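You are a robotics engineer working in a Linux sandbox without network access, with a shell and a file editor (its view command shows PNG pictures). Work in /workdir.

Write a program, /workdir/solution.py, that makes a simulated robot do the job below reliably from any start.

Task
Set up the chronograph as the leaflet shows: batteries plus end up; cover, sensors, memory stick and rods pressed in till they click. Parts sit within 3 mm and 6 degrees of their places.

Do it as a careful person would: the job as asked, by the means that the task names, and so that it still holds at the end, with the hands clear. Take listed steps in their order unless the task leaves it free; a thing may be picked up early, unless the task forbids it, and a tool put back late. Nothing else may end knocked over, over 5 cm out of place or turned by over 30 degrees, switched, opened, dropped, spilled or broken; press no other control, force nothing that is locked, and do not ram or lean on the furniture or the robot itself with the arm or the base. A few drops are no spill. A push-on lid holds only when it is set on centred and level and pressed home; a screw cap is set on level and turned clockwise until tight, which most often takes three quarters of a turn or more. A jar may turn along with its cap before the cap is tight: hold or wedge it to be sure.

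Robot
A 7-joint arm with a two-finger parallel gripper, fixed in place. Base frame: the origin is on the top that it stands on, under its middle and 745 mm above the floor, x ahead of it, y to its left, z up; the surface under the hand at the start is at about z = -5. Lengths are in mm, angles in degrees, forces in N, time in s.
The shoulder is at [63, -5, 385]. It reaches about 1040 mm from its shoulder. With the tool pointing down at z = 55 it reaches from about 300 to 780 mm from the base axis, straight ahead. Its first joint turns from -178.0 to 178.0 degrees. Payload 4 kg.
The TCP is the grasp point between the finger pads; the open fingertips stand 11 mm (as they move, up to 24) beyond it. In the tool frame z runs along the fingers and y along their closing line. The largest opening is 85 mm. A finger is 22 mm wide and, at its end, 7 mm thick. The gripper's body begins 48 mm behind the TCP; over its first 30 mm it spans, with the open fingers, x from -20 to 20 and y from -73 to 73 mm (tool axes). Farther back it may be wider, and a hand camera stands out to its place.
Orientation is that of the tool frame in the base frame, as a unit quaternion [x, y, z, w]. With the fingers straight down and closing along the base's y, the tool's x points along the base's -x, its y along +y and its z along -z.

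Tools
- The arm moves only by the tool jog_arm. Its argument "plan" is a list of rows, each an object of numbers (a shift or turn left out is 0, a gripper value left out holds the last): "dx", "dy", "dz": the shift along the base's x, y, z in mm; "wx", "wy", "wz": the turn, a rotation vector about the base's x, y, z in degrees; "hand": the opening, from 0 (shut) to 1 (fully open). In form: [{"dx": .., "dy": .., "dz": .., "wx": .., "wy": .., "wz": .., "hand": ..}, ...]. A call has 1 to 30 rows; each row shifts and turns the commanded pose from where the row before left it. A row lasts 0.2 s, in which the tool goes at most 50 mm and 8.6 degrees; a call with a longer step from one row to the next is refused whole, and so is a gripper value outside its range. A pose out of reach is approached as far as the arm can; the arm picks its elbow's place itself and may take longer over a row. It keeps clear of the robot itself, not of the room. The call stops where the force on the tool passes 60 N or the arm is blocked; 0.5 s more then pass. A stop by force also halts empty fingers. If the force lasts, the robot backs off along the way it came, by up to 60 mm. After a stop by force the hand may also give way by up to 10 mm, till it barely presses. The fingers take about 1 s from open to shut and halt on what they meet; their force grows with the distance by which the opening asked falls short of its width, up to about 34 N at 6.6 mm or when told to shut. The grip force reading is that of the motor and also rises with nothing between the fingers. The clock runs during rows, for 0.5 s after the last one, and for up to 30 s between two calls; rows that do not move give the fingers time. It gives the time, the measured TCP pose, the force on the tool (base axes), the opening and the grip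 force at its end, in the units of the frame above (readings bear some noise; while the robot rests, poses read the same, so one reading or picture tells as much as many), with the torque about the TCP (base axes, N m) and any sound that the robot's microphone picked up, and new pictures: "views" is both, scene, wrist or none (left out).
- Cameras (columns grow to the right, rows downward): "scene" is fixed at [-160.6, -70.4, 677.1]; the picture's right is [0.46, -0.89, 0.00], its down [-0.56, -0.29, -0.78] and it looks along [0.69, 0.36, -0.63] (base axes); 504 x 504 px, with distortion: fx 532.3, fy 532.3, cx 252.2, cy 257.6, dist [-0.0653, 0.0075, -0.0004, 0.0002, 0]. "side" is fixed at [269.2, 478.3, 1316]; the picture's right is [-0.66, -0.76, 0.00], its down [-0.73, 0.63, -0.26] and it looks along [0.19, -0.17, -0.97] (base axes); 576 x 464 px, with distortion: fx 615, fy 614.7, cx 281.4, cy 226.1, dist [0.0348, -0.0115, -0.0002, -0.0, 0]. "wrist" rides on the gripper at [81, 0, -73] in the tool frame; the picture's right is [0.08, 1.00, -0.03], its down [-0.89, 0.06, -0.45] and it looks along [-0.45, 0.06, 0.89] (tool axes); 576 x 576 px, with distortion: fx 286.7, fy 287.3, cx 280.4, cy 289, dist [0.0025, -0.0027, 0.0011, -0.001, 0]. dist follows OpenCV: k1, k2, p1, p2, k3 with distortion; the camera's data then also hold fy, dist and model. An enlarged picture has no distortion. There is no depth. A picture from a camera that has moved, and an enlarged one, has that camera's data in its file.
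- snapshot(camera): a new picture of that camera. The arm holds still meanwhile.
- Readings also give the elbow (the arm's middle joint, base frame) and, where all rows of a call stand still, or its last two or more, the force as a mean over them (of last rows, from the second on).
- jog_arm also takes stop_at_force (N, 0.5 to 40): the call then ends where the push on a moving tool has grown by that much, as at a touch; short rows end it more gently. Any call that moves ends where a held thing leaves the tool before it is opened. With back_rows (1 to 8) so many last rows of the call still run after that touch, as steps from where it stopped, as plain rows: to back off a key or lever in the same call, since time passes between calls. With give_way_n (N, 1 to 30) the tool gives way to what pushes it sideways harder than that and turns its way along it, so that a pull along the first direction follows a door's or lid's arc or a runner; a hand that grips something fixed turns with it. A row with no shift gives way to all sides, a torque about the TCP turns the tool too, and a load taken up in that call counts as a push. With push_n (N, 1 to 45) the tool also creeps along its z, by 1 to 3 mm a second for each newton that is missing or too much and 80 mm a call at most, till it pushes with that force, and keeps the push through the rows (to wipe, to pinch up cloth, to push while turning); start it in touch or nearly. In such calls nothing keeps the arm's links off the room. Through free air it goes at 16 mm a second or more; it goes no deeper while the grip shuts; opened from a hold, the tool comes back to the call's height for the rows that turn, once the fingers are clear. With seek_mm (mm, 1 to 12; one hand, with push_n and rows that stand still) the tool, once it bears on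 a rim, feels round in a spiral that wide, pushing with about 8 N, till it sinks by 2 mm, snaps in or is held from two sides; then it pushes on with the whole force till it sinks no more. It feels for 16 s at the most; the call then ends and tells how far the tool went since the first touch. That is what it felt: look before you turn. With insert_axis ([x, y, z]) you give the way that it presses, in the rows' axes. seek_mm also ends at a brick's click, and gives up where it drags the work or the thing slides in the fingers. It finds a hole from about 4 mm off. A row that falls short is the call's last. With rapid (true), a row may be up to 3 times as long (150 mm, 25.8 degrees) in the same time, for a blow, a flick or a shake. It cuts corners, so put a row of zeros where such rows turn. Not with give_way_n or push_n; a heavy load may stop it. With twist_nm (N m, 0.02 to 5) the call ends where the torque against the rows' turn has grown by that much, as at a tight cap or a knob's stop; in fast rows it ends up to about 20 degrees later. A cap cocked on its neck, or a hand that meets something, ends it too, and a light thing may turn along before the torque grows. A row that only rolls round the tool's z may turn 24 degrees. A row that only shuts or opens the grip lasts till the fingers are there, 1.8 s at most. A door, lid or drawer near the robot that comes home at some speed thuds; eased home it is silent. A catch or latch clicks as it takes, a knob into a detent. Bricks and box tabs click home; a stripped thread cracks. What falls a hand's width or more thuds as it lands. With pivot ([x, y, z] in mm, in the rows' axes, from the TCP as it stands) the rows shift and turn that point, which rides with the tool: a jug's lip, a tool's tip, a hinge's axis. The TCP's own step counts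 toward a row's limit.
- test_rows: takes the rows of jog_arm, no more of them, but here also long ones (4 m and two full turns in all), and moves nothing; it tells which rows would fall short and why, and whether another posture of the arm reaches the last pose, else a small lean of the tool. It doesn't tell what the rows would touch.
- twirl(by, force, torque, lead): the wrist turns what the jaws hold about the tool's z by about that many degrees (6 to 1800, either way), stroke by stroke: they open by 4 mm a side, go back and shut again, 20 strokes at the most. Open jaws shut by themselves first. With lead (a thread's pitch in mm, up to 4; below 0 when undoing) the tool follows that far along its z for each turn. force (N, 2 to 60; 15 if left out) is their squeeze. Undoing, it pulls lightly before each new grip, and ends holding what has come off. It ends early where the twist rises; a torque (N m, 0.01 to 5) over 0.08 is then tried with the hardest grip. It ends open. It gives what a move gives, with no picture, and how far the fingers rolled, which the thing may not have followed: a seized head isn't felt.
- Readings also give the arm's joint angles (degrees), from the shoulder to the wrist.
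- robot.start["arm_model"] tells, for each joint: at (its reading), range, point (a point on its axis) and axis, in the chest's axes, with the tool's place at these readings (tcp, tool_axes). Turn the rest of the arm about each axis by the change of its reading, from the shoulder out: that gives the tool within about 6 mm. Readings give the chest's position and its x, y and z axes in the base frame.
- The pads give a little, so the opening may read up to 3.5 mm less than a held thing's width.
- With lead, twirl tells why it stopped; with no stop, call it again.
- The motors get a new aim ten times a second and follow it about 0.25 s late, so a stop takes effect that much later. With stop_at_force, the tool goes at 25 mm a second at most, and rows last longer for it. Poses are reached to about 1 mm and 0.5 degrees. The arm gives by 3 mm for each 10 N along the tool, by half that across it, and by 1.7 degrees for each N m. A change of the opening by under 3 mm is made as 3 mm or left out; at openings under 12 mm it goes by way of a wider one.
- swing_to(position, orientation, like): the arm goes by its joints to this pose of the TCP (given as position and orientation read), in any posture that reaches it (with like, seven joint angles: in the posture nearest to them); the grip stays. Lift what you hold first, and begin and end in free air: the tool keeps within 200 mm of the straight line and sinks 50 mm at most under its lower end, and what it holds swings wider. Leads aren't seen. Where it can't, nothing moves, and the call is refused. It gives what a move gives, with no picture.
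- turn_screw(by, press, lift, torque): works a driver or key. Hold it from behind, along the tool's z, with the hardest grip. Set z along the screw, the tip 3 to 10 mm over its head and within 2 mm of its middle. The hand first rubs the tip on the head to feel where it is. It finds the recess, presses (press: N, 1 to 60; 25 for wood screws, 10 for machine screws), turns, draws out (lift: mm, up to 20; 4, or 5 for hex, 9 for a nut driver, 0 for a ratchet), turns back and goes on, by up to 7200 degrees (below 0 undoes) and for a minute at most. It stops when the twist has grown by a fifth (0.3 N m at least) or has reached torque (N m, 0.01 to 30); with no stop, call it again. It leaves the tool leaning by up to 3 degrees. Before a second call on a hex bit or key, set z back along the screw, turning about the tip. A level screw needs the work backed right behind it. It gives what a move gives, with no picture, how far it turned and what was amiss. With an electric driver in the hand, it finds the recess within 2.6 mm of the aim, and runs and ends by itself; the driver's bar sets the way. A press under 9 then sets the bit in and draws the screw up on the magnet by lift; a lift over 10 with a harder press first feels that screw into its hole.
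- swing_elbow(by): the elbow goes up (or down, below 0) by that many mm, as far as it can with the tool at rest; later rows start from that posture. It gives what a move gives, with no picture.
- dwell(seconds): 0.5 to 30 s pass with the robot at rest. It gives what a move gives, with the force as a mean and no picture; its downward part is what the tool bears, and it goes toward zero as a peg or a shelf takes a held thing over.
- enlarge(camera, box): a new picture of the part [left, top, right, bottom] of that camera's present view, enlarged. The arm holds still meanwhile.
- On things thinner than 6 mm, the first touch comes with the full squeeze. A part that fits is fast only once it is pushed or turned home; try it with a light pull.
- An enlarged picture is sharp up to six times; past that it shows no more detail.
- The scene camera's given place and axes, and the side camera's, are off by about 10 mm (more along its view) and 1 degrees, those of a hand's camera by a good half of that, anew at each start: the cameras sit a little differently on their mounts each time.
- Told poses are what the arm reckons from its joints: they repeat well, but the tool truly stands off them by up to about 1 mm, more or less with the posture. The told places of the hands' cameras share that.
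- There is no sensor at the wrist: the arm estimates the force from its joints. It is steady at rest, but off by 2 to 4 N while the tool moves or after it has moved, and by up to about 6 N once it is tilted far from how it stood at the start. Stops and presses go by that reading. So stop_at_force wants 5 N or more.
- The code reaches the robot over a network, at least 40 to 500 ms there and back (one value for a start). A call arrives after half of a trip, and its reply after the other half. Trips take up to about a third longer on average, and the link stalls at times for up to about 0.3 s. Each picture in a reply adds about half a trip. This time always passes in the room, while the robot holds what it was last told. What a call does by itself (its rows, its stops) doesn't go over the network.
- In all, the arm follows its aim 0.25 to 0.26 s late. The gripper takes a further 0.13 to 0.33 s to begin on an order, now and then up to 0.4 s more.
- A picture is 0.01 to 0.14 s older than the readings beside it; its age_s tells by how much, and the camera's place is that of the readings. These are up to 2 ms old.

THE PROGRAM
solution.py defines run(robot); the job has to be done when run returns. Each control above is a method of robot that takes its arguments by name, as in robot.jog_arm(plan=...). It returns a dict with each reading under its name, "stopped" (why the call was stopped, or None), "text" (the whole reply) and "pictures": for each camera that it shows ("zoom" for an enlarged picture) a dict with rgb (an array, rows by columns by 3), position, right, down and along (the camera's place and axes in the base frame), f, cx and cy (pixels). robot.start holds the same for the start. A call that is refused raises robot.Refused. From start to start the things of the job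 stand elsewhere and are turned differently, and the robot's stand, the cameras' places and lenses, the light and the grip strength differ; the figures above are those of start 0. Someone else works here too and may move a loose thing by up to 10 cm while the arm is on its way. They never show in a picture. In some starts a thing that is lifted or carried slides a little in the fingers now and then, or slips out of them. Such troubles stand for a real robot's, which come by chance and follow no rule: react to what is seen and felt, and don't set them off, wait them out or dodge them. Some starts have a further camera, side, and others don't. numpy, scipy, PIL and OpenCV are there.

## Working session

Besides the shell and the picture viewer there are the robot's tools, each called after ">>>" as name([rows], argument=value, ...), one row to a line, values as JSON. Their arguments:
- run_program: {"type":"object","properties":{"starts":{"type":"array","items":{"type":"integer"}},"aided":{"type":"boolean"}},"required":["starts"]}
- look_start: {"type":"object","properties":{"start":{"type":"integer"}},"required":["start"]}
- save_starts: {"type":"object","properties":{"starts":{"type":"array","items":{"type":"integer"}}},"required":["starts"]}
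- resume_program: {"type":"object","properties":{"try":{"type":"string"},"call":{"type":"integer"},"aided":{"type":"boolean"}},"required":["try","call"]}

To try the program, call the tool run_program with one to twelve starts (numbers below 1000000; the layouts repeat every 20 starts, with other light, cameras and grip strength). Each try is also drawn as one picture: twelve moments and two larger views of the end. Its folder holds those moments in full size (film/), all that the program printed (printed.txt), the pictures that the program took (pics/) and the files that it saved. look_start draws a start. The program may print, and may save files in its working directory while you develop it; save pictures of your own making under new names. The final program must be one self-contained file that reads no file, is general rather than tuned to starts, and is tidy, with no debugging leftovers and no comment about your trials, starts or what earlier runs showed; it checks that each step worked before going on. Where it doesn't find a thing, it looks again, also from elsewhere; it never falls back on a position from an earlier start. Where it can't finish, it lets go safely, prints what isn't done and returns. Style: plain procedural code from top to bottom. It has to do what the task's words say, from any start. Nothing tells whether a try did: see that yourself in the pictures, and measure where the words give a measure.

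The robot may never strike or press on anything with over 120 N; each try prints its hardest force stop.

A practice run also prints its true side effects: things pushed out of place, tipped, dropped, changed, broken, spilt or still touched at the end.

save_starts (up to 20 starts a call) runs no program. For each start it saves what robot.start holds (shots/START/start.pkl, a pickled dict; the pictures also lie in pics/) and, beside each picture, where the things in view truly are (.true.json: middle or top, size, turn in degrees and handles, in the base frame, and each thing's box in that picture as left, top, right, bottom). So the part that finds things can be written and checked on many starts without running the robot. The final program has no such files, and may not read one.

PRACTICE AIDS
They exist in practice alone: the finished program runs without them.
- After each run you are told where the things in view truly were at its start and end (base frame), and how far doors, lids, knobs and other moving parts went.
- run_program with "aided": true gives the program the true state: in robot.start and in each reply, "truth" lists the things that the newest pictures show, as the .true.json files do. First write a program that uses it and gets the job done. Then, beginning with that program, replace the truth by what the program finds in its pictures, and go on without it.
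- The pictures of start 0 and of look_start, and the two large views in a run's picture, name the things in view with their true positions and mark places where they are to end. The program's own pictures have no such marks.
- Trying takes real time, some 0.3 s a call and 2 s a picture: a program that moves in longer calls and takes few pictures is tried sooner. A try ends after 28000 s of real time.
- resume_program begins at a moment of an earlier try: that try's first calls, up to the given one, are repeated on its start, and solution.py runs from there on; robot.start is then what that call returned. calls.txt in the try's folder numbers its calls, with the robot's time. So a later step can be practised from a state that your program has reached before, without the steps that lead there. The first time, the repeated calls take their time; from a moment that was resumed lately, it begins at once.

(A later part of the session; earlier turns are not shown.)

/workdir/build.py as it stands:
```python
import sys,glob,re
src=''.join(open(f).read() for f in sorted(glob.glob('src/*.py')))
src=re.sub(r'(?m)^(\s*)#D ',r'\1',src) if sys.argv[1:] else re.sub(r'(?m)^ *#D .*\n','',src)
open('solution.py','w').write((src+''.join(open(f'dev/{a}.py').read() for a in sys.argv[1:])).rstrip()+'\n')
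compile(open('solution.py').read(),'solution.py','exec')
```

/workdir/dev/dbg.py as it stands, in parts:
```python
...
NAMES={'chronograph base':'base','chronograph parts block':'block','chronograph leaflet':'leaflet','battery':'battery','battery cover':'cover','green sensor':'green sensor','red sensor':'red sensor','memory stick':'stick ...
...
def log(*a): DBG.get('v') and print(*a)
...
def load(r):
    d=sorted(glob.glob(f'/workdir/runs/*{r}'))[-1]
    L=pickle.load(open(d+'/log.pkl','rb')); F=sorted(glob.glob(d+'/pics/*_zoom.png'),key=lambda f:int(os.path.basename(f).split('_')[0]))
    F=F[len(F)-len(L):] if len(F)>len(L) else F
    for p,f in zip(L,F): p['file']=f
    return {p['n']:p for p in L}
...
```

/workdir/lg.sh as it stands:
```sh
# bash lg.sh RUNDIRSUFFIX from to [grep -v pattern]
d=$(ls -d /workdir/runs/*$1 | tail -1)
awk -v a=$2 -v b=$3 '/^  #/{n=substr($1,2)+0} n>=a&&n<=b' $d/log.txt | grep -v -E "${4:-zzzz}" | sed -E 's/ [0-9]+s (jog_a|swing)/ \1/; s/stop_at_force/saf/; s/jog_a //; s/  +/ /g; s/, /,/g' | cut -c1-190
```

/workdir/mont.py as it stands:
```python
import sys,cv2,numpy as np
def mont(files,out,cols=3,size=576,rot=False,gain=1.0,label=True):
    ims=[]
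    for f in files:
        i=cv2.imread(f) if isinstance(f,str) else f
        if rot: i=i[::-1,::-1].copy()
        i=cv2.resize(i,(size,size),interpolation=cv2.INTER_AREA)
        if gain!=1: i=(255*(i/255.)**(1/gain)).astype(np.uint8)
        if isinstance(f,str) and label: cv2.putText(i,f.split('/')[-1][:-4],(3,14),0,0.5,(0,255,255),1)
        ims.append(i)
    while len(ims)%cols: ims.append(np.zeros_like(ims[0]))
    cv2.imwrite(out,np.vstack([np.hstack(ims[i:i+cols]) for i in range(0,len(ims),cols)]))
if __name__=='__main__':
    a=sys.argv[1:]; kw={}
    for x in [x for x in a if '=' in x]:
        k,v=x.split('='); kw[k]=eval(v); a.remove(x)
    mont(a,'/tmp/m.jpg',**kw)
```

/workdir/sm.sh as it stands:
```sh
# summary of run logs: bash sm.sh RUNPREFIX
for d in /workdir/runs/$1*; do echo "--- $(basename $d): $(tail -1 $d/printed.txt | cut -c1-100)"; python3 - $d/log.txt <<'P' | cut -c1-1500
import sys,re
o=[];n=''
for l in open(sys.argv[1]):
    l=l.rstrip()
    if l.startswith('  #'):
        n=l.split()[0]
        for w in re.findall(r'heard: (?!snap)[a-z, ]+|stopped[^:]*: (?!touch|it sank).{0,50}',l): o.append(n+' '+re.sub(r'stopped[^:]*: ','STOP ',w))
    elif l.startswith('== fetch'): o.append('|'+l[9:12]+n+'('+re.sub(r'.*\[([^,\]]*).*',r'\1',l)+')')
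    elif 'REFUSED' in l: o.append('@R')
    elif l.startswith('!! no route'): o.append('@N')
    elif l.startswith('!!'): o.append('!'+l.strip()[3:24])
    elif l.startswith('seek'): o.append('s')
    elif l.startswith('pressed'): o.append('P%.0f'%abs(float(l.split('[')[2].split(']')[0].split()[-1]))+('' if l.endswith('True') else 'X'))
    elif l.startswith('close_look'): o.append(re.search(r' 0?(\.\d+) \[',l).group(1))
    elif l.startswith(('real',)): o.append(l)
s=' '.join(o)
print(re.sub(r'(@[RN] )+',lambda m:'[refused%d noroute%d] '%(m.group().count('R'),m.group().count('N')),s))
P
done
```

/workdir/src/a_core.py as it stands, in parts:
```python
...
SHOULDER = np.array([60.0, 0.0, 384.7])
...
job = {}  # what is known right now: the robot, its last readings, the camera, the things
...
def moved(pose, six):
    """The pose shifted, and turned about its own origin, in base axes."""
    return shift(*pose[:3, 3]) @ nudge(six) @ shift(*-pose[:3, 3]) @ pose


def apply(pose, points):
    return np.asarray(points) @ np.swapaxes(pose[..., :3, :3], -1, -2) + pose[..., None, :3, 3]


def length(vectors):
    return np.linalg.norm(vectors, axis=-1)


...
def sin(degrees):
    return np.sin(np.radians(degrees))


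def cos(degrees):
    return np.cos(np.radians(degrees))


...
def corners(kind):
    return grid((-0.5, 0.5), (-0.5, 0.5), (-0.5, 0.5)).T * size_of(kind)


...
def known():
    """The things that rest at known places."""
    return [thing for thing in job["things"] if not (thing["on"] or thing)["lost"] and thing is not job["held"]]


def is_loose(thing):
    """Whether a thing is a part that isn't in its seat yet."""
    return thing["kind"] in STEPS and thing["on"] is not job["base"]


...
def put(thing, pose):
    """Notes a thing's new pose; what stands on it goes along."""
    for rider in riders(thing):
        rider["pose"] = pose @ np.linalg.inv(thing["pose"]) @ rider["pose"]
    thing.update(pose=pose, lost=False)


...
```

>>> run_program(starts=[52,53])

```text
start 52: the program ran to its end; ended at 1051 s after 518 calls; force stops 0; side effects: none; picture: runs/025_start52/film.png
truly, at the start (base frame, mm): chronograph base middle [256.0, 266.0, 14.0], turned -8.0 degrees; battery middle [351.0, 152.0, 19.0], turned 54.0 degrees; battery middle [546.0, 352.0, 19.0], turned -149.0 degrees; battery middle [771.0, 279.0, 19.0], turned 47.0 degrees; light screen middle [450.0, 239.0, 0.0], turned -7.0 degrees; light screen middle [526.0, 242.0, 0.0], turned -9.0 degrees; green sensor middle [723.0, -10.0, 8.0], turned -12.0 degrees; red sensor middle [670.0, 27.0, 8.0], turned -85.0 degrees; battery cover middle [353.0, 366.0, 9.0], turned -169.0 degrees; memory stick middle [684.0, 112.0, 29.0], turned -175.0 degrees; screen rod middle [626.0, 107.0, 73.0], turned -124.0 degrees; screen rod middle [621.0, 164.0, 73.0], turned -52.0 degrees; screen rod middle [616.0, 221.0, 73.0], turned 169.0 degrees; screen rod middle [611.0, 277.0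, 73.0], turned 59.0 degrees; chronograph parts block middle [647.0, 194.0, 5.0], turned 5.0 degrees; blind slat middle [837.0, -270.0, 383.0], turned to 0.0 degrees (shut -2.0, open 82.0)
truly, at the end (base frame, mm): chronograph base middle [256.0, 266.0, 14.0], turned -8.0 degrees; battery middle [260.0, 289.0, 31.0], turned 172.0 degrees; battery middle [229.0, 293.0, 31.0], turned 174.0 degrees; light screen middle [375.0, 249.0, 147.0], turned -8.0 degrees; light screen middle [138.0, 283.0, 147.0], turned -8.0 degrees; green sensor middle [138.0, 283.0, 32.0], turned -8.0 degrees; red sensor middle [374.0, 249.0, 32.0], turned -8.0 degrees; battery cover middle [260.0, 288.0, 46.0], turned 172.0 degrees; memory stick middle [309.0, 227.0, 42.0], turned 172.0 degrees; screen rod middle [380.0, 288.0, 81.0], turned -92.0 degrees; screen rod middle [369.0, 210.0, 81.0], turned -80.0 degrees; screen rod middle [144.0, 322.0, 81.0], turned -145.0 degrees; screen rod middle [133.0, 244.0, 81.0], turned 63.0 degrees; chronograph leaflet middle [471.0, 502.0, 119.0], turned -8.0 degrees; chronograph parts block middle [647.0, 194.0, 5.0], turned 5.0 degrees; red paddle middle [44.0, 285.0, -2.0], turned -4.0 degrees
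truly, parts that move: blind slat turns from -2 (shut) to 82 (open) degrees: 0 at the start, 0 to 0 on the way, 0 at the end
The chronograph is set up.

start 53: the program ran to its end; ended at 949 s after 481 calls; force stops 0; side effects: none; picture: runs/025_start53/film.png
truly, at the start (base frame, mm): chronograph base middle [121.0, 307.0, 16.0], turned 16.0 degrees; battery middle [476.0, 471.0, 21.0], turned -149.0 degrees; battery middle [642.0, 477.0, 21.0], turned 17.0 degrees; battery middle [697.0, 178.0, 21.0], turned 96.0 degrees; light screen middle [343.0, 287.0, 3.0], turned 4.0 degrees; light screen middle [304.0, 414.0, 3.0], turned -175.0 degrees; green sensor middle [542.0, 548.0, 11.0], turned 174.0 degrees; red sensor middle [672.0, 248.0, 11.0], turned 44.0 degrees; battery cover middle [216.0, 435.0, 11.0], turned -152.0 degrees; memory stick middle [475.0, 229.0, 30.0], turned -174.0 degrees; screen rod middle [422.0, 223.0, 71.0], turned -31.0 degrees; screen rod middle [416.0, 276.0, 71.0], turned 74.0 degrees; screen rod middle [411.0, 329.0, 71.0], turned 124.0 degrees; screen rod middle [406.0, 382.0, 71.0], turned -100.0 degrees; blind slat middle [852.0, -48.0, 387.0], turned to 0.0 degrees (shut -2.0, open 82.0); chronograph parts block middle [441.0, 305.0, 8.0], turned 6.0 degrees
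truly, at the end (base frame, mm): chronograph base middle [121.0, 307.0, 16.0], turned 16.0 degrees; battery middle [142.0, 336.0, 32.0], turned -178.0 degrees; battery middle [87.0, 319.0, 32.0], turned 63.0 degrees; battery middle [115.0, 327.0, 32.0], turned 98.0 degrees; light screen middle [14.0, 275.0, 140.0], turned 17.0 degrees; light screen middle [228.0, 338.0, 140.0], turned -164.0 degrees; green sensor middle [14.0, 276.0, 33.0], turned 16.0 degrees; red sensor middle [227.0, 339.0, 33.0], turned 16.0 degrees; battery cover middle [115.0, 328.0, 46.0], turned -163.0 degrees; memory stick middle [180.0, 295.0, 42.0], turned -164.0 degrees; screen rod middle [237.0, 304.0, 79.0], turned -21.0 degrees; screen rod middle [217.0, 374.0, 79.0], turned 99.0 degrees; screen rod middle [4.0, 311.0, 79.0], turned -165.0 degrees; screen rod middle [25.0, 241.0, 79.0], turned -59.0 degrees; chronograph leaflet middle [254.0, 607.0, 125.0], turned 11.0 degrees; reducer ring middle [-85.0, 337.0, 6.0], turned -106.0 degrees
truly, parts that move: blind slat turns from -2 (shut) to 82 (open) degrees: 0 at the start, 0 to 0 on the way, 0 at the end
The chronograph is set up.
```

```bash
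cd /workdir && python3 - <<'E'
import json,glob,collections
c=collections.Counter()
for s in range(20):
    seen=set()
    for f in glob.glob(f'shots/{s}/pics/*.true.json'):
        for t in json.load(open(f))['things']:
            k=(t['name'],tuple(t.get('centre',())))
            if k not in seen and any(w in t['name'] for w in('battery','sensor','stick','screen','chronograph')): seen.add(k); c[t['name'],t.get('tilt')]+=1
print(dict(c))
E
for d in runs/01[79]* runs/02[34]*; do echo $d $(grep -c "left the tool" $d/log.txt) $(grep -E "^close_look" $d/log.txt | awk '{m=$(NF>0?0:0)} {for(i=1;i<=NF;i++) if($i ~ /^0\.[0-9]+$/){ if($i<0.3) printf "%s:%s ",$2,$i; break}}'); done
```

```text
{('chronograph base', 0): 20, ('battery', 0): 60, ('light screen', 0): 40, ('green sensor', 0): 20, ('red sensor', 0): 20, ('battery cover', 0): 20, ('memory stick', 0): 20, ('screen rod', 0): 80, ('chronograph leaflet', 0): 13, ('chronograph parts block', 0): 15}
runs/017_start21 0 stick:0.0
runs/017_start23 1
runs/017_start24 0 red:0.29 red:0.29
runs/017_start25 0 rod:0.28 rod:0.29 rod:0.26 rod:0.27
runs/019_start26 1 rod:0.28 rod:0.29
runs/019_start27 0
runs/019_start28 0
runs/019_start29 0
runs/019_start30 0 rod:0.29
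runs/019_start31 0
runs/023_start40 0
runs/023_start42 0
runs/023_start58 0
runs/023_start59 0
runs/024_start41 0
runs/024_start54 0
```

```bash
cd /workdir && cat > dev/moves.py <<'E'
# things whose true place jumped while not held: python3 dev/moves.py RUN...
exec(open('/workdir/dev/dbg.py').read())
for d in sys.argv[1:]:
    L=pickle.load(open(d+'/log.pkl','rb')); first={}; out=[]
    for p in L:
        for t in p['truth'] or ():
            k=NAMES.get(t['name']); c=np.array(t['centre']) if k else None
            if not k: continue
            S=p['state']; old=first.setdefault(k,[]); full={'battery':3,'rod':4,'screen':2}.get(k,1)
            if all(length(c-o)>8 for o in old):
                if len(old)>=full and t['foot_top_z'][0]<S['table']+(14 if k=='stick' else 7): out.append('#%d %s %s by %.0f (%s)'%(p['n'],k,c[:2],min(length(c-o) for o in old),p['tag'][:22]))
                old.append(c)
    print(os.path.basename(d),out[:6])
E
python3 dev/moves.py runs/01[2-9]* runs/02[34]* | grep -v "\[\]$" | cut -c1-400; grep -n -B3 -A12 "close_look stick 0.0" runs/017_start21/log.txt | cut -c1-150
```

```text
012_start22 ['#137 cover [ 346. -116.] by 45 (close_look/fetch)', '#261 stick [605. -39.] by 48 (close_look/fetch)', '#364 rod [ 456. -160.] by 48 (close_look/fetch)']
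012_start23 ['#183 leaflet [590. 210.] by 16 (look_at/find_again)', '#226 green sensor [588. -55.] by 47 (close_look/fetch)']
012_start24 ['#161 cover [145. 113.] by 11 (look_at/find_again)', '#172 cover [146.  86.] by 27 (look_at/find_again)']
394-  #258 641s swing -> [822.3, 366.5, 245.4] F [0.6, 1.5, -0.5] w 20.8 q [ 20  59 -20  72 -68 -24  10]
395-  #259 645s swing -> [748.5, 129.7, 114.7] F [-1.6, 1.8, -2.2] w 20.8 q [   0   78  -48   34 -133  -79  -22]
396-  #260 pic close_look/fetch
397:close_look stick 0.0 [0. 0. 0. 0. 0. 0.]
398-!! find_again stick
399-!! find_again block
400-!! no route [(array([748.17, 129.51, 113.67]), 23.80473329674944), (array([698.08, 258.35, 266.76]), 69.0)]
401-!! no route [(array([748.17, 129.51, 113.67]), 23.80473329674944), (array([677.32, 238.92, 266.76]), 69.0)]
402-!! no route [(array([748.17, 129.51, 113.67]), 23.80473329674944), (array([694.93, 163.24, 266.76]), 69.0)]
403-!! no route [(array([748.17, 129.51, 113.67]), 23.80473329674944), (array([723.66, 207.6 , 272.38]), 69.0)]
404-!! no route [(array([748.17, 129.51, 113.67]), 23.80473329674944), (array([722.56, 208.06, 272.38]), 69.0)]
405-!! no route [(array([748.17, 129.51, 113.67]), 23.80473329674944), (array([724.84, 207.75, 272.38]), 69.0)]
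406-!! no route [(array([748.17, 129.51, 113.67]), 23.80473329674944), (array([698.08, 258.35, 266.76]), 69.0)]
407-!! no route [(array([748.17, 129.51, 113.67]), 23.80473329674944), (array([677.32, 238.92, 266.76]), 69.0)]
408-!! no route [(array([748.17, 129.51, 113.67]), 23.80473329674944), (array([694.93, 163.24, 266.76]), 69.0)]
409-!! no route [(array([748.17, 129.51, 113.67]), 23.80473329674944), (array([723.66, 207.6 , 272.38]), 69.0)]Traceback (most recent call last):
  File "/workdir/dev/moves.py", line 4, in <module>
    L=pickle.load(open(d+'/log.pkl','rb')); first={}; out=[]
                  ~~~~^^^^^^^^^^^^^^^^^^^
FileNotFoundError: [Errno 2] No such file or directory: 'runs/013_start20/log.pkl'
```

```bash
cd /workdir; python3 dev/moves.py $(for d in runs/01[4-9]* runs/02[34]*; do [ -f $d/log.pkl ] && echo $d; done) 2>&1 | grep -v "\[\]$" | cut -c1-400; bash sm.sh 012_start22; bash sm.sh 012_start23;  bash sm.sh 017_start23
```

```text
017_start21 ['#178 green sensor [888. 343.] by 49 (look_at/find_again)']
017_start23 ['#212 green sensor [572.  -2.] by 211 (look_at/find_again)', '#442 screen [ 748. -322.] by 78 (look_at/find_again)']
017_start24 ['#197 cover [412. 263.] by 296 (look_at/find_again)']
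017_start25 ['#416 rod [294. 441.] by 47 (look_at/find_again)', '#476 rod [317. 448.] by 24 (look_at/find_again)', '#598 rod [258. 444.] by 36 (look_at/find_again)', '#658 rod [235. 436.] by 24 (look_at/find_again)']
019_start26 ['#545 screen [408. 112.] by 59 (look_at/find_again)']
019_start27 ['#67 base [320. 225.] by 60 (close_look/fetch)']
023_start42 ['#164 cover [ 375. -153.] by 241 (look_at/pin_down)']
024_start41 ['#260 rod [523. 151.] by 47 (look_at/pin_down)']
024_start54 ['#277 rod [590.   0.] by 47 (look_at/pin_down)']
--- 012_start22: The chronograph is set up.
|bat#54(2.7) .42 .34 |bat#75(2.0) .43 .46 |bat#96(2.0) .41 .49 |cov#117(12.5) .64 !put_aside 48 |cov#133(1.9) .53 P15 .21 |gre#167(1.7) .56 P36 .51 |red#204(1.7) .51 P26 .49 |sti#240(3.5) .56 !put_aside 48 |sti#258(1.8) .43 .63 |rod#282(2.5) .36 .39 |rod#308(1.7) .35 P14 .4 |rod#344(2.0) .33 !put_aside 48 |rod#361(1.6) .33 s .32 |rod#385(1.6) .3 .31 |scr#410(1.8) .63 .24 |scr#434(1.7) .65 .28 real 681 cpu 65
--- 012_start23: The chronograph is set up.
|bat#53(1.7) .43 .44 |bat#76(2.0) .49 .52 |bat#97(1.9) .52 .52 |cov#118(1.9) .72 P24X P21X .29 .41 .27 !NOT SEATED cover Fals |gre#171(10.4) .45 !grasp failed 40.8 28. !find_again green sens |gre#183(10.4) .47 !grasp failed 40.8 28. !find_again green sens |gre#194(10.3) .49 !grasp failed 40.4 28. !find_again green sens |gre#205(9.7) .53 !put_aside 48 |gre#222(1.8) .48 P30 .38 |red#259(1.7) .45 P16 .5 |sti#297(2.8) .6 .66 |rod#323(2.6) .38 s P28 .41 |rod#362(1.7) .4 P20 .42 |rod#396(1.7) .38 P24 .41 |rod#432(1.6) .4 P23 .4 |scr#467(3.4) .66 .23 |scr#490(1.8) .0 !find_again screen |scr#527(2.6) .69 .38 real 801 cpu 83
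--- 017_start23: The chronograph is set up.
|bat#60(1.7) .44 P0 .47 |bat#91(2.0) .48 P1 .49 |bat#119(1.9) .52 #128 STOP the held thing left the tool !dropped !find_again battery |bat#130(1.9) .51 P3 .48 |cov#158(1.9) .72 s P36 |gre#193(23.9) .54 !put_aside 48 !find_again green sens |gre#212(1.8) .47 s P28 |red#249(1.7) .46 |sti#274(3.1) .57 s |rod#298(2.3) .43 P26 |rod#332(1.7) .42 P17 |rod#363(1.7) .41 s P24 |rod#398(1.6) .39 P23 |scr#431(3.2) .67 !grasp failed 0.0 38.0 !find_again screen |scr#448(3.2) .67 P0 .61 |scr#478(1.8) .65 P1 .53 real 802 cpu 84
```

```bash
cd /workdir && cat > dev/move.py <<'E'

# ======== development: things seem to have been moved
MOVE={'rng':None}
def _hull(t): return cv2.convexHull(apply(t['pose'],corners(t['kind'])*1.1)[:,:2].astype(np.float32))[:,0]
def _displace(t,p):
    if MOVE['rng'] is None: MOVE['rng']=np.random.default_rng(int(job['lens']['rgb'].sum()))
    r=MOVE['rng']
    if r.random()>p or t['lost']: return
    for _ in range(200):
        a,d=r.uniform(0,360),r.uniform(25,100); P=moved(t['pose'],[d*cos(a),d*sin(a),0,0,0,r.uniform(-25,25)])
        if 260<length(P[:2,3])<860 and all(cv2.intersectConvexConvex(_hull(dict(t,pose=P)),_hull(o))[0]<=0 for o in known() if o is not t and not o['on']):
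            put(t,P); log('!! MOVE',t['kind'][:3],round(d)); return
_mount=mount
def mount(kind,seat):
    loose=[t for t in job['things'] if t['kind']==kind and is_loose(t)]
    part=max(loose,key=lambda part:abs(length(part["pose"][:2,3]-SHOULDER[:2])-450))
    _displace(part['on'] or part,.3)
    return _mount(kind,seat)
_set_in=set_in
def set_in(part,seat):
    _displace(job['base'],.2); return _set_in(part,seat)
E
python3 build.py hooks move
```

```text
(no output)
```

>>> run_program(starts=[47,48,50,57], aided=true)

```text
start 47: the program ran to its end; ended at 1101 s after 556 calls; force stops 0; side effects: none; picture: runs/026_start47/film.png
truly, at the start (base frame, mm): chronograph base middle [324.0, 285.0, 19.0], turned -171.0 degrees; battery middle [503.0, 324.0, 24.0], turned 109.0 degrees; battery middle [803.0, 310.0, 24.0], turned -29.0 degrees; battery middle [745.0, 51.0, 24.0], turned -67.0 degrees; light screen middle [540.0, 247.0, 6.0], turned 6.0 degrees; light screen middle [796.0, -50.0, 6.0], turned -41.0 degrees; green sensor middle [711.0, 283.0, 14.0], turned 84.0 degrees; red sensor middle [616.0, 360.0, 14.0], turned -73.0 degrees; battery cover middle [343.0, 78.0, 14.0], turned -2.0 degrees; memory stick middle [672.0, 39.0, 34.0], turned 179.0 degrees; screen rod middle [616.0, 40.0, 76.0], turned -179.0 degrees; screen rod middle [616.0, 95.0, 76.0], turned 39.0 degrees; screen rod middle [617.0, 150.0, 76.0], turned 164.0 degrees; screen rod middle [617.0, 205.0, 76.0], turned 24.0 degrees; chronograph parts block middle [644.0, 122.0, 11.0], turned -1.0 degrees; chronograph leaflet middle [419.0, 508.0, 131.0], turned -3.0 degrees
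truly, at the end (base frame, mm): chronograph base middle [324.0, 285.0, 19.0], turned -171.0 degrees; battery middle [298.0, 259.0, 36.0], turned 85.0 degrees; battery middle [327.0, 264.0, 36.0], turned -59.0 degrees; light screen middle [438.0, 302.0, 148.0], turned 9.0 degrees; light screen middle [209.0, 268.0, 148.0], turned 9.0 degrees; green sensor middle [437.0, 302.0, 37.0], turned -171.0 degrees; red sensor middle [210.0, 267.0, 37.0], turned -171.0 degrees; battery cover middle [327.0, 263.0, 50.0], turned 9.0 degrees; memory stick middle [265.0, 306.0, 46.0], turned -170.0 degrees; screen rod middle [431.0, 340.0, 84.0], turned -141.0 degrees; screen rod middle [443.0, 265.0, 84.0], turned 33.0 degrees; screen rod middle [204.0, 305.0, 84.0], turned 173.0 degrees; screen rod middle [216.0, 230.0, 84.0], turned 30.0 degrees; chronograph leaflet middle [419.0, 508.0, 131.0], turned -3.0 degrees; reducer ring middle [115.0, 282.0, 7.0], turned -75.0 degrees; yellow paddle middle [54.0, 358.0, 4.0], turned -32.0 degrees
truly, parts that move: blind slat turns from -2 (shut) to 82 (open) degrees: 0 at the start, 0 to 0 on the way, 0 at the end
The chronograph is set up.

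start 48: the program ran to its end; ended at 1337 s after 617 calls; force stops 0; side effects: none; picture: runs/026_start48/film.png
truly, at the start (base frame, mm): chronograph base middle [331.0, 237.0, 19.0], turned -3.0 degrees; battery middle [596.0, 149.0, 24.0], turned -45.0 degrees; battery middle [764.0, 49.0, 24.0], turned 55.0 degrees; battery middle [536.0, 248.0, 24.0], turned -151.0 degrees; light screen middle [530.0, 112.0, 5.0], turned -1.0 degrees; light screen middle [590.0, 17.0, 5.0], turned -11.0 degrees; green sensor middle [722.0, 154.0, 13.0], turned 70.0 degrees; red sensor middle [802.0, -20.0, 13.0], turned 112.0 degrees; battery cover middle [262.0, 110.0, 14.0], turned -24.0 degrees; memory stick middle [685.0, -114.0, 34.0], turned 166.0 degrees; screen rod middle [630.0, -99.0, 76.0], turned 124.0 degrees; screen rod middle [643.0, -45.0, 76.0], turned -93.0 degrees; screen rod middle [657.0, 10.0, 76.0], turned 51.0 degrees; screen rod middle [671.0, 64.0, 76.0], turned 50.0 degrees; reducer ring middle [127.0, 270.0, 6.0], turned -122.0 degrees; keeper bar middle [123.0, 431.0, 4.0], turned -16.0 degrees
truly, at the end (base frame, mm): chronograph base middle [331.0, 237.0, 19.0], turned -3.0 degrees; battery middle [333.0, 259.0, 36.0], turned -63.0 degrees; battery middle [302.0, 261.0, 36.0], turned 98.0 degrees; battery middle [363.0, 258.0, 36.0], turned 176.0 degrees; light screen middle [449.0, 231.0, 150.0], turned -3.0 degrees; light screen middle [213.0, 244.0, 150.0], turned 177.0 degrees; green sensor middle [214.0, 244.0, 37.0], turned 177.0 degrees; red sensor middle [448.0, 231.0, 37.0], turned 177.0 degrees; battery cover middle [332.0, 260.0, 50.0], turned -3.0 degrees; memory stick middle [386.0, 203.0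, 46.0], turned 177.0 degrees; screen rod middle [451.0, 269.0, 85.0], turned -173.0 degrees; screen rod middle [446.0, 192.0, 85.0], turned -97.0 degrees; screen rod middle [216.0, 283.0, 85.0], turned 63.0 degrees; screen rod middle [211.0, 205.0, 85.0], turned 64.0 degrees; reducer ring middle [127.0, 270.0, 6.0], turned -122.0 degrees; chronograph leaflet middle [586.0, 408.0, 130.0], turned -15.0 degrees
truly, parts that move: blind slat turns from -2 (shut) to 82 (open) degrees: 0 at the start, 0 to 0 on the way, 0 at the end
The chronograph is set up.

start 50: the program ran to its end; ended at 1293 s after 537 calls; force stops 0; side effects: none; picture: runs/026_start50/film.png
truly, at the start (base frame, mm): chronograph base middle [338.0, 216.0, 14.0], turned -6.0 degrees; battery middle [935.0, 215.0, 19.0], turned 151.0 degrees; battery middle [510.0, 199.0, 19.0], turned 108.0 degrees; battery middle [570.0, 324.0, 19.0], turned -12.0 degrees; light screen middle [606.0, 212.0, 1.0], turned -14.0 degrees; light screen middle [553.0, 78.0, 1.0], turned -13.0 degrees; green sensor middle [767.0, 298.0, 9.0], turned -20.0 degrees; red sensor middle [723.0, -87.0, 9.0], turned 5.0 degrees; battery cover middle [365.0, 76.0, 9.0], turned -10.0 degrees; memory stick middle [765.0, 22.0, 29.0], turned 166.0 degrees; screen rod middle [711.0, 36.0, 71.0], turned 139.0 degrees; screen rod middle [724.0, 90.0, 71.0], turned 84.0 degrees; screen rod middle [738.0, 143.0, 71.0], turned -14.0 degrees; screen rod middle [751.0, 196.0, 71.0], turned 31.0 degrees
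truly, at the end (base frame, mm): chronograph base middle [338.0, 216.0, 14.0], turned -6.0 degrees; battery middle [311.0, 241.0, 31.0], turned -81.0 degrees; battery middle [371.0, 235.0, 31.0], turned 72.0 degrees; battery middle [341.0, 238.0, 31.0], turned -48.0 degrees; light screen middle [223.0, 228.0, 143.0], turned -6.0 degrees; light screen middle [453.0, 204.0, 143.0], turned -6.0 degrees; green sensor middle [223.0, 228.0, 32.0], turned 174.0 degrees; red sensor middle [453.0, 204.0, 32.0], turned -6.0 degrees; battery cover middle [340.0, 238.0, 45.0], turned -6.0 degrees; memory stick middle [390.0, 180.0, 41.0], turned -6.0 degrees; screen rod middle [457.0, 242.0, 79.0], turned 177.0 degrees; screen rod middle [449.0, 166.0, 79.0], turned 62.0 degrees; screen rod middle [227.0, 266.0, 79.0], turned -10.0 degrees; screen rod middle [219.0, 190.0, 79.0], turned -179.0 degrees; chronograph leaflet middle [557.0, 479.0, 123.0], turned -11.0 degrees; red paddle middle [142.0, 225.0, -1.0], turned -10.0 degrees
truly, parts that move: blind slat turns from -2 (shut) to 82 (open) degrees: 0 at the start, 0 to 0 on the way, 0 at the end
The chronograph is set up.

start 57: the program ran to its end; ended at 1365 s after 605 calls; force stops 0; side effects: none; picture: runs/026_start57/film.png
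truly, at the start (base frame, mm): chronograph base middle [197.0, 290.0, 10.0], turned -3.0 degrees; battery middle [734.0, 362.0, 15.0], turned 14.0 degrees; battery middle [509.0, 411.0, 15.0], turned -168.0 degrees; battery middle [751.0, 279.0, 15.0], turned -99.0 degrees; light screen middle [418.0, 347.0, -3.0], turned -6.0 degrees; light screen middle [309.0, 399.0, -3.0], turned -119.0 degrees; green sensor middle [638.0, 387.0, 5.0], turned -158.0 degrees; red sensor middle [773.0, 241.0, 5.0], turned 48.0 degrees; battery cover middle [295.0, 180.0, 5.0], turned 19.0 degrees; memory stick middle [637.0, 133.0, 24.0], turned -142.0 degrees; screen rod middle [594.0, 100.0, 66.0], turned -174.0 degrees; screen rod middle [561.0, 143.0, 66.0], turned 61.0 degrees; screen rod middle [528.0, 185.0, 66.0], turned 33.0 degrees; screen rod middle [495.0, 228.0, 66.0], turned 172.0 degrees; chronograph parts block middle [566.0, 180.0, 2.0], turned 38.0 degrees; chronograph leaflet middle [386.0, 571.0, 113.0], turned 0.0 degrees
truly, at the end (base frame, mm): chronograph base middle [197.0, 290.0, 10.0], turned -3.0 degrees; battery middle [169.0, 313.0, 27.0], turned 148.0 degrees; battery middle [228.0, 310.0, 27.0], turned 144.0 degrees; battery middle [198.0, 311.0, 27.0], turned 108.0 degrees; light screen middle [84.0, 295.0, 136.0], turned -3.0 degrees; light screen middle [309.0, 284.0, 136.0], turned -3.0 degrees; green sensor middle [85.0, 295.0, 28.0], turned 178.0 degrees; red sensor middle [310.0, 284.0, 28.0], turned 177.0 degrees; battery cover middle [198.0, 311.0, 41.0], turned -3.0 degrees; memory stick middle [250.0, 258.0, 36.0], turned 177.0 degrees; screen rod middle [83.0, 258.0, 73.0], turned -78.0 degrees; screen rod middle [87.0, 332.0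, 73.0], turned -162.0 degrees; screen rod middle [308.0, 247.0, 73.0], turned 83.0 degrees; screen rod middle [311.0, 321.0, 73.0], turned -151.0 degrees; chronograph leaflet middle [386.0, 571.0, 113.0], turned 0.0 degrees; red paddle middle [34.0, 174.0, -5.0], turned -41.0 degrees
truly, parts that move: blind slat turns from -2 (shut) to 82 (open) degrees: 0 at the start, 0 to 0 on the way, 0 at the end
The chronograph is set up.
```

```bash
cd /workdir && bash sd.sh 026
```

```text
--- 026_start47: The chronograph is set up.
!MOVE bat 82 |bat#60(2.5) .0 L#69.49 up(0,0,1)f0 L#75.53 up(0,0,1)f0 |bat#75(3.3) .42 P2 .5 OK
!MOVE bat 36 |bat#134(1.8) .01 L#143.57 up(0,0,1)f0 L#149.56 up(0,0,1)f0 |bat#149(1.8) .53 P0 .52 OK
!MOVE red 52 |red#234(1.8) .0 L#243.63 up(0,0,1)f0 L#249.62 up(0,0,1)f0 |red#249(1.7) .59 P31 OK
!MOVE blo 84 |sti#283(6.6) .0 |sti#300(3.1) .5 P11 OK
!MOVE blo 94 |rod#335(1.9) .07 |rod#349(1.9) .43 P32 OK
|bat(1.9) .51 P0 .47 |cov(1.8) .68 s |gre(1.7) .57 P26 |rod(1.7) .41 P31 |rod(1.7) .41 P33 |rod(1.6) .38 s P35 |scr(2.2) .66 P1 .53 |scr(1.8) .65 P0 .52 real 991 cpu 116
--- 026_start48: The chronograph is set up.
!MOVE bat 62 |bat#60(1.7) .0 L#69.47 up(0,0,1)f0 L#75.5 up(0,0,1)f0 |bat#75(1.7) .46 P0 .48 OK
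!MOVE bat 64 |bat#104(1.7) .0 L#113.49 up(0,0,1)f0 L#119.45 up(0,0,1)f0 |bat#119(1.7) .45 !MOVE bas 68 P1 .49 OK
|bat#160(1.8) .47 !MOVE bas 67 P1 .5 OK
!MOVE cov 35 |cov#200(4.0) .0 L#209.58 up(0,0,1)f-0 L#215.62 up(0,0,1)f0 |cov#215(4.0) .7 P20 OK
!MOVE blo 89 |rod#339(2.3) .0 |rod#353(2.2) .43 P13 OK
!MOVE blo 56 |rod#446(1.7) .0 |rod#459(1.6) .41 !MOVE bas 89 P17 OK
!MOVE scr 32 |scr#505(3.4) .06 L#514.64 up(0,0,1)f0 L#520.65 up(0,0,1)f0 |scr#520(3.3) .65 !grasp failed L#535.6 up(0,0,1)f0 L#542.63 up(0,0,1)f0 |scr#542(1.8) .63 P0 .52 OK
|scr#572(1.8) .61 !MOVE bas 56 P0 .45 OK
|gre(1.8) .55 P21 |red(2.2) .44 P16 |sti(2.8) .48 |rod(1.7) .35 P13 |rod(1.7) .39 P10 real 1181 cpu 179
--- 026_start50: The chronograph is set up.
|gre#172(3.4) .5 !MOVE bas 92 P34 OK
!MOVE red 57 |red#219(1.7) .0 L#231.53 up(0,0,1)f0 L#238.58 up(0,0,1)f0 |red#238(1.7) .59 P29 OK
!MOVE blo 30 |sti#273(5.3) .04 |sti#288(7.2) .52 OK
!MOVE blo 78 |rod#310(2.3) .0 |rod#325(2.5) .39 P20 OK
|rod#357(1.7) .33 !MOVE bas 43 P18 OK
|scr#462(1.8) .66 !MOVE bas 29 P0 .45 OK
|bat(6.5) .34 P0 .47 |bat(1.7) .4 P2 .46 |bat(1.8) .46 P0 .47 |cov(2.0) .65 s |rod(1.7) .34 P16 |rod(1.7) .28 P15 |scr(1.7) .65 P2 .5 real 1118 cpu 134
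--- 026_start57: The chronograph is set up.
!MOVE gre 70 |gre#170(3.5) .0 L#179.5 up(0,0,1)f0 L#185.52 up(0,0,1)f0 |gre#185(1.8) .59 P27 OK
!MOVE red 59 |red#218(3.4) .0 L#229.52 up(0,0,1)f0 L#235.53 up(0,0,1)f0 |red#235(2.8) .53 !MOVE bas 89 P25 OK
!MOVE blo 25 |sti#280(3.1) .48 s OK
|rod#304(2.5) .06 |rod#313(2.5) .34 P21 OK
!MOVE blo 54 |rod#348(2.0) .04 |rod#362(2.0) .31 !MOVE bas 34 P21 OK
!MOVE blo 45 |rod#408(1.7) .05 |rod#422(1.7) .35 P17 OK
|rod#454(1.7) .33 !MOVE bas 61 P27 OK
!MOVE scr 41 |scr#501(2.2) .0 L#510.69 up(0,0,1)f0 L#516.69 up(0,0,1)f0 |scr#516(2.2) .68 P2 .6 OK
!MOVE scr 39 |scr#545(2.2) .01 L#554.68 up(0,0,1)f0 L#560.69 up(0,0,1)f0 |scr#560(1.8) .67 !MOVE bas 50 P1 .54 OK
|bat(2.8) .43 P1 .46 |bat(3.3) .38 P0 .47 |bat(1.9) .44 P1 .48 |cov(2.1) .64 s real 1227 cpu 171
```

```bash
cd /workdir && python3 dev/moves.py runs/026* | cut -c1-300; bash lg.sh 026_start48 520 543 "pic look"; grep -h "^felt" runs/02[346]*/log.txt | awk '{printf "%.2f ",$2}'; echo; grep -h "^STOCK" runs/02[346]*/log.txt | cut -c1-120; grep -h "^base " runs/02[346]*/log.txt | awk '{print $2}' | sort -n | uniq -c | awk '{printf "%s:%s ",$2,$1}'; echo; grep -h "^in_hand " runs/02[346]*/log.txt | sed 's/ sensor//' | awk '{print $2,$3}' | sort -k2 -n | head -12 | tr '\n' ';'
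```

```text
026_start47 []
026_start48 ['#531 screen [551. -52.] by 79 (look_at/pin_down)']
026_start50 []
026_start57 []
lie_of screen 0.65 [589.95 16.83 5.03] up [0. 0. 1.] foot 0.0
== fetch screen (-115,0) [3.3,3.3,3.6]
 #521 d=[0,0,0] -> [640.9,57.8,266.0] F [2.1,-0.4,1.2] w 47.1
 #522 swing -> [589.6,16.6,86.9] F [3.8,1.8,1.1] w 47.1 q [ 1 52 -1 89 2 39 76]
 #523 pic close_look/fetch
close_look screen 0.65 [ 0.47 -0.39 -0. 0. 0. -0.01]
 #524 saf=12 d=[1.0,-0.0,-43.1] -> [590.9,16.7,43.7] F [2.5,-0.1,0.6] w 47.1
 #525 saf=12 d=[-0.5,-0.3,-15.6] -> [589.7,16.9,27.9] F [2.2,1.5,0.7] w 47.1
 #526 saf=12 d=[0.7,-0.5,-5.8] -> [590.8,16.2,22.4] F [2.7,-1.1,0.5] w 47.1
creep err [ 0.38 -0.23 0.33 0.25 0.06 -0.33]
 #527 d=[0,0,0] -> [590.8,16.3,22.4] F [2.7,-1.0,0.6] w 0.0
!! grasp failed 0.0 40.94321031007661
 #528 d=[0,0,0] -> [590.6,16.3,22.5] F [3.0,-1.1,0.6] w 46.7
 #529 d=[-0.2,0.1,64.6] -> [591.0,16.4,86.8] F [0.8,0.6,1.1] w 46.7
!! find_again screen
 #530 swing -> [614.5,76.9,266.1] F [1.4,0.0,-0.3] w 46.7 q [ 8 40 0 74 0 66 52]
 #532 swing -> [600.2,-47.6,265.8] F [2.7,0.6,-0.5] w 46.7 q [ -4 38 3 78 -2 64 -83]
 #534 swing -> [473.4,72.4,240.3] F [1.7,0.6,1.0] w 46.7 q [ 16 22 -2 117 22 33 114]
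lie_of screen 0.6 [550.42 -52.5 5.03] up [0. 0. 1.] foot 0.0
 #536 swing -> [540.7,11.7,265.4] F [3.0,1.6,1.8] w 46.7 q [ 2 31 1 92 0 57 89]
 #538 swing -> [591.4,-103.2,265.7] F [2.9,1.0,1.1] w 46.7 q [-10 38 1 78 -1 64 -48]
 #540 swing -> [563.6,-98.4,294.3] F [2.3,0.8,1.1] w 46.7 q [-11 33 0 82 0 65 -49]
 #541 swing -> [443.6,-125.7,240.6] F [1.9,0.5,1.5] w 46.7 q [ -27 21 1 119 -24 35 -102]
lie_of screen 0.63 [550.28 -52.57 5.03] up [0. 0. 1.] foot 0.0
== fetch screen (-115,0) [1.8,1.8,2.2]
 #543 d=[0,0,0] -> [443.7,-125.6,240.4] F [1.9,0.5,1.5] w 52.8
-0.11 0.02 0.95 0.43 -0.16 0.05 -0.19 0.11 -0.81 -1.48 
STOCK None 0.9689819241987873 -5.566624976886072 [-3.05 -1.68 -0.32 -0.05 -0.73 -0.47]
STOCK None 0.9338549933678725 -1.2069090271380745 [-0.9  -6.29  3.33  0.15 -0.35 -0.58]
STOCK None 1.005212100341739 -1.291475411604381 [-8.55  0.74  3.01 -0.23 -0.06  0.36]
STOCK None 0.9328137409874063 -1.2810114735338516 [-2.65 -1.61 -2.03 -0.25  0.05 -0.05]
STOCK None 0.9785160871070155 -9.60942116178573 [-3.88  2.37 10.02 -0.31 -0.54 -0.15]
STOCK None 1.0253314884601634 -0.6006901374882538 [ 4.49  0.97  4.14 -0.32  0.08  0.42]
STOCK None 0.9976839531737592 -1.196925655132926 [-0.4  -0.82 -3.56  0.22 -0.38  0.15]
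STOCK None 1.0235802577519153 -2.138762116212046 [ -0.83  -5.48 -11.2    0.06  -0.31  -0.35]
STOCK None 1.0039696975938122 -6.605144990200145 [-2.97 -1.1   9.44 -0.41  0.27 -0.78]
STOCK None 0.9784288722647326 -10.483582519536535 [-3.8   3.62  7.95 -0.57 -0.33 -0.38]
0.01:2 0.02:2 0.03:1 0.04:2 0.05:3 0.06:1 0.68:1 0.72:1 0.74:1 0.75:1 0.77:1 0.78:2 0.79:2 0.8:2 0.81:4 0.82:4 0.83:7 0.84:7 0.85:11 0.86:5 0.87:3 0.88:5 0.89:5 0.9:4 0.91:5 0.92:3 0.93:3 0.94:8 0.95:7 0.96:14 0.97:7 0.98:11 0.99:6 
battery 0.6;rod 0.61;rod 0.61;rod 0.62;rod 0.62;rod 0.64;battery 0.65;rod 0.65;rod 0.67;green 0.69;rod 0.69;rod 0.69;
```

```bash
cd /workdir && python3 build.py hooks drop && tail -3 solution.py | cut -c1-80
```

```text
        for t in job['things']:
            if t['kind']==kind and t.get('fate') and t['on'] is not job['base']:
    return True
```

>>> run_program(starts=[43,46,49,56], aided=true)

```text
start 43: the program ran to its end; ended at 1003 s after 573 calls; force stops 0; side effects: none; picture: runs/027_start43/film.png
truly, at the start (base frame, mm): chronograph base middle [381.0, 109.0, 16.0], turned -33.0 degrees; battery middle [513.0, -21.0, 21.0], turned 141.0 degrees; battery middle [720.0, -290.0, 21.0], turned -13.0 degrees; battery middle [585.0, -41.0, 21.0], turned -67.0 degrees; light screen middle [778.0, -250.0, 4.0], turned -111.0 degrees; light screen middle [445.0, -217.0, 4.0], turned -33.0 degrees; green sensor middle [776.0, 52.0, 11.0], turned 13.0 degrees; red sensor middle [597.0, -376.0, 11.0], turned -177.0 degrees; battery cover middle [422.0, -78.0, 12.0], turned -71.0 degrees; memory stick middle [658.0, -251.0, 30.0], turned 149.0 degrees; screen rod middle [615.0, -221.0, 70.0], turned -109.0 degrees; screen rod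 middle [645.0, -178.0, 70.0], turned 28.0 degrees; screen rod middle [675.0, -135.0, 70.0], turned -57.0 degrees; screen rod middle [705.0, -93.0, 70.0], turned 106.0 degrees; chronograph leaflet middle [581.0, 197.0, 125.0], turned -31.0 degrees; reducer ring middle [211.0, 225.0, 6.0], turned -141.0 degrees
truly, at the end (base frame, mm): chronograph base middle [366.0, 117.0, 16.0], turned -32.0 degrees; battery middle [402.0, 119.0, 32.0], turned 124.0 degrees; battery middle [354.0, 150.0, 32.0], turned -125.0 degrees; battery middle [378.0, 135.0, 32.0], turned 64.0 degrees; light screen middle [778.0, -250.0, 4.0], turned -111.0 degrees; light screen middle [445.0, -217.0, 4.0], turned -33.0 degrees; green sensor middle [776.0, 52.0, 11.0], turned 13.0 degrees; red sensor middle [597.0, -376.0, 11.0], turned -177.0 degrees; battery cover middle [538.0, 59.0, 12.0], turned -122.0 degrees; memory stick middle [658.0, -251.0, 30.0], turned 149.0 degrees; screen rod middle [615.0, -221.0, 70.0], turned -109.0 degrees; screen rod middle [645.0, -178.0, 70.0], turned 28.0 degrees; screen rod middle [675.0, -135.0, 70.0], turned -57.0 degrees; screen rod middle [705.0, -93.0, 70.0], turned 106.0 degrees; chronograph leaflet middle [581.0, 197.0, 125.0], turned -31.0 degrees; reducer ring middle [211.0, 225.0, 6.0], turned -141.0 degrees
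truly, parts that move: blind slat turns from -2 (shut) to 82 (open) degrees: 0 at the start, 0 to 0 on the way, 0 at the end
failed cover
Not done: cover, green sensor, red sensor, stick, rod, rod, rod, rod, screen, screen

start 46: the program ran to its end; ended at 2852 s after 1162 calls; force stops 0; side effects: none; picture: runs/027_start46/film.png
truly, at the start (base frame, mm): chronograph base middle [142.0, 277.0, 21.0], turned 172.0 degrees; battery middle [675.0, 268.0, 26.0], turned 77.0 degrees; battery middle [353.0, 350.0, 26.0], turned 38.0 degrees; battery middle [432.0, 339.0, 26.0], turned 62.0 degrees; light screen middle [359.0, 145.0, 6.0], turned -97.0 degrees; light screen middle [434.0, 427.0, 6.0], turned 106.0 degrees; green sensor middle [566.0, 472.0, 15.0], turned -145.0 degrees; red sensor middle [668.0, 82.0, 15.0], turned -118.0 degrees; battery cover middle [158.0, 145.0, 15.0], turned 8.0 degrees; memory stick middle [584.0, 200.0, 36.0], turned -178.0 degrees; screen rod middle [524.0, 197.0, 81.0], turned -133.0 degrees; screen rod middle [521.0, 256.0, 81.0], turned -88.0 degrees; screen rod middle [519.0, 315.0, 81.0], turned -79.0 degrees; screen rod middle [516.0, 373.0, 81.0], turned 3.0 degrees; chronograph leaflet middle [282.0, 558.0, 126.0], turned 5.0 degrees
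truly, at the end (base frame, mm): chronograph base middle [142.0, 277.0, 21.0], turned 172.0 degrees; battery middle [107.0, 258.0, 39.0], turned 100.0 degrees; battery middle [170.0, 249.0, 39.0], turned -156.0 degrees; battery middle [139.0, 254.0, 39.0], turned 73.0 degrees; light screen middle [19.0, 294.0, 158.0], turned -8.0 degrees; light screen middle [264.0, 261.0, 158.0], turned 172.0 degrees; green sensor middle [263.0, 261.0, 40.0], turned 172.0 degrees; red sensor middle [20.0, 293.0, 40.0], turned -8.0 degrees; battery cover middle [139.0, 254.0, 54.0], turned -8.0 degrees; memory stick middle [88.0, 317.0, 49.0], turned 173.0 degrees; screen rod middle [269.0, 301.0, 90.0], turned -90.0 degrees; screen rod middle [15.0, 253.0, 90.0], turned -64.0 degrees; screen rod middle [25.0, 334.0, 90.0], turned 43.0 degrees; screen rod middle [258.0, 221.0, 90.0], turned -7.0 degrees; chronograph leaflet middle [282.0, 558.0, 126.0], turned 5.0 degrees; reducer ring middle [-89.0, 281.0, 7.0], turned -83.0 degrees
truly, parts that move: blind slat turns from -2 (shut) to 82 (open) degrees: 0 at the start, 0 to 0 on the way, 0 at the end
The chronograph is set up.

start 49: the program ran to its end; ended at 1818 s after 872 calls; force stops 0; side effects: none; picture: runs/027_start49/film.png
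truly, at the start (base frame, mm): chronograph base middle [369.0, -19.0, 15.0], turned -27.0 degrees; battery middle [657.0, -113.0, 20.0], turned 179.0 degrees; battery middle [502.0, 84.0, 20.0], turned -87.0 degrees; battery middle [805.0, -393.0, 20.0], turned 133.0 degrees; light screen middle [547.0, -176.0, 2.0], turned -43.0 degrees; light screen middle [587.0, -221.0, 2.0], turned -39.0 degrees; green sensor middle [596.0, -65.0, 10.0], turned -167.0 degrees; red sensor middle [882.0, -276.0, 10.0], turned -78.0 degrees; battery cover middle [318.0, -161.0, 10.0], turned -34.0 degrees; memory stick middle [674.0, -323.0, 29.0], turned 147.0 degrees; screen rod middle [630.0, -294.0, 69.0], turned -78.0 degrees; screen rod middle [658.0, -250.0, 69.0], turned 108.0 degrees; screen rod middle [686.0, -206.0, 69.0], turned -69.0 degrees; screen rod middle [715.0, -162.0, 69.0], turned 58.0 degrees; chronograph parts block middle [694.0, -243.0, 7.0], turned -33.0 degrees
truly, at the end (base frame, mm): chronograph base middle [368.0, -20.0, 15.0], turned -28.0 degrees; battery middle [377.0, -1.0, 31.0], turned 151.0 degrees; battery middle [403.0, -15.0, 31.0], turned -114.0 degrees; battery middle [353.0, 12.0, 31.0], turned 145.0 degrees; light screen middle [465.0, -71.0, 138.0], turned -28.0 degrees; light screen middle [271.0, 32.0, 138.0], turned -28.0 degrees; green sensor middle [271.0, 32.0, 32.0], turned 152.0 degrees; red sensor middle [464.0, -71.0, 32.0], turned 152.0 degrees; battery cover middle [377.0, -1.0, 45.0], turned -28.0 degrees; memory stick middle [401.0, -70.0, 40.0], turned 152.0 degrees; screen rod middle [482.0, -39.0, 77.0], turned -59.0 degrees; screen rod middle [447.0, -103.0, 77.0], turned 72.0 degrees; screen rod middle [288.0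, 64.0, 77.0], turned -93.0 degrees; screen rod middle [254.0, 0.0, 77.0], turned -16.0 degrees; reducer ring middle [300.0, 130.0, 4.0], turned 170.0 degrees; red paddle middle [202.0, 84.0, 0.0], turned -30.0 degrees
truly, parts that move: blind slat turns from -2 (shut) to 82 (open) degrees: 0 at the start, 0 to 0 on the way, 0 at the end
The chronograph is set up.

start 56: the program ran to its end; ended at 5227 s after 2148 calls; force stops 0; side effects: none; picture: runs/027_start56/film.png
truly, at the start (base frame, mm): chronograph base middle [327.0, 288.0, 14.0], turned -1.0 degrees; battery middle [746.0, 389.0, 19.0], turned 154.0 degrees; battery middle [504.0, 261.0, 19.0], turned 119.0 degrees; battery middle [766.0, 84.0, 19.0], turned -166.0 degrees; light screen middle [531.0, 369.0, 0.0], turned 176.0 degrees; light screen middle [590.0, 222.0, 0.0], turned -15.0 degrees; green sensor middle [816.0, 151.0, 8.0], turned -144.0 degrees; red sensor middle [850.0, 368.0, 8.0], turned -98.0 degrees; battery cover middle [398.0, 410.0, 9.0], turned 134.0 degrees; memory stick middle [736.0, 165.0, 29.0], turned -178.0 degrees; screen rod middle [678.0, 164.0, 72.0], turned -140.0 degrees; screen rod middle [676.0, 221.0, 72.0], turned -68.0 degrees; screen rod middle [674.0, 278.0, 72.0], turned 47.0 degrees; screen rod middle [673.0, 334.0, 72.0], turned 83.0 degrees; chronograph leaflet middle [502.0, 573.0, 125.0], turned 0.0 degrees; reducer ring middle [147.0, 386.0, 2.0], turned -115.0 degrees
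truly, at the end (base frame, mm): chronograph base middle [327.0, 288.0, 14.0], turned -1.0 degrees; battery middle [297.0, 312.0, 31.0], turned -172.0 degrees; battery middle [359.0, 310.0, 31.0], turned 28.0 degrees; battery middle [328.0, 311.0, 31.0], turned -59.0 degrees; light screen middle [208.0, 291.0, 147.0], turned 179.0 degrees; light screen middle [446.0, 285.0, 147.0], turned -1.0 degrees; green sensor middle [208.0, 291.0, 32.0], turned -1.0 degrees; red sensor middle [447.0, 285.0, 32.0], turned 179.0 degrees; battery cover middle [328.0, 311.0, 46.0], turned -1.0 degrees; memory stick middle [384.0, 256.0, 41.0], turned 179.0 degrees; screen rod middle [447.0, 325.0, 81.0], turned -138.0 degrees; screen rod middle [209.0, 330.0, 81.0], turned -61.0 degrees; screen rod middle [446.0, 246.0, 81.0], turned -121.0 degrees; screen rod middle [207.0, 251.0, 81.0], turned 81.0 degrees; chronograph leaflet middle [502.0, 573.0, 125.0], turned 0.0 degrees; reducer ring middle [147.0, 386.0, 2.0], turned -115.0 degrees
truly, parts that move: blind slat turns from -2 (shut) to 82 (open) degrees: 0 at the start, 0 to 0 on the way, 0 at the end
The chronograph is set up.
```

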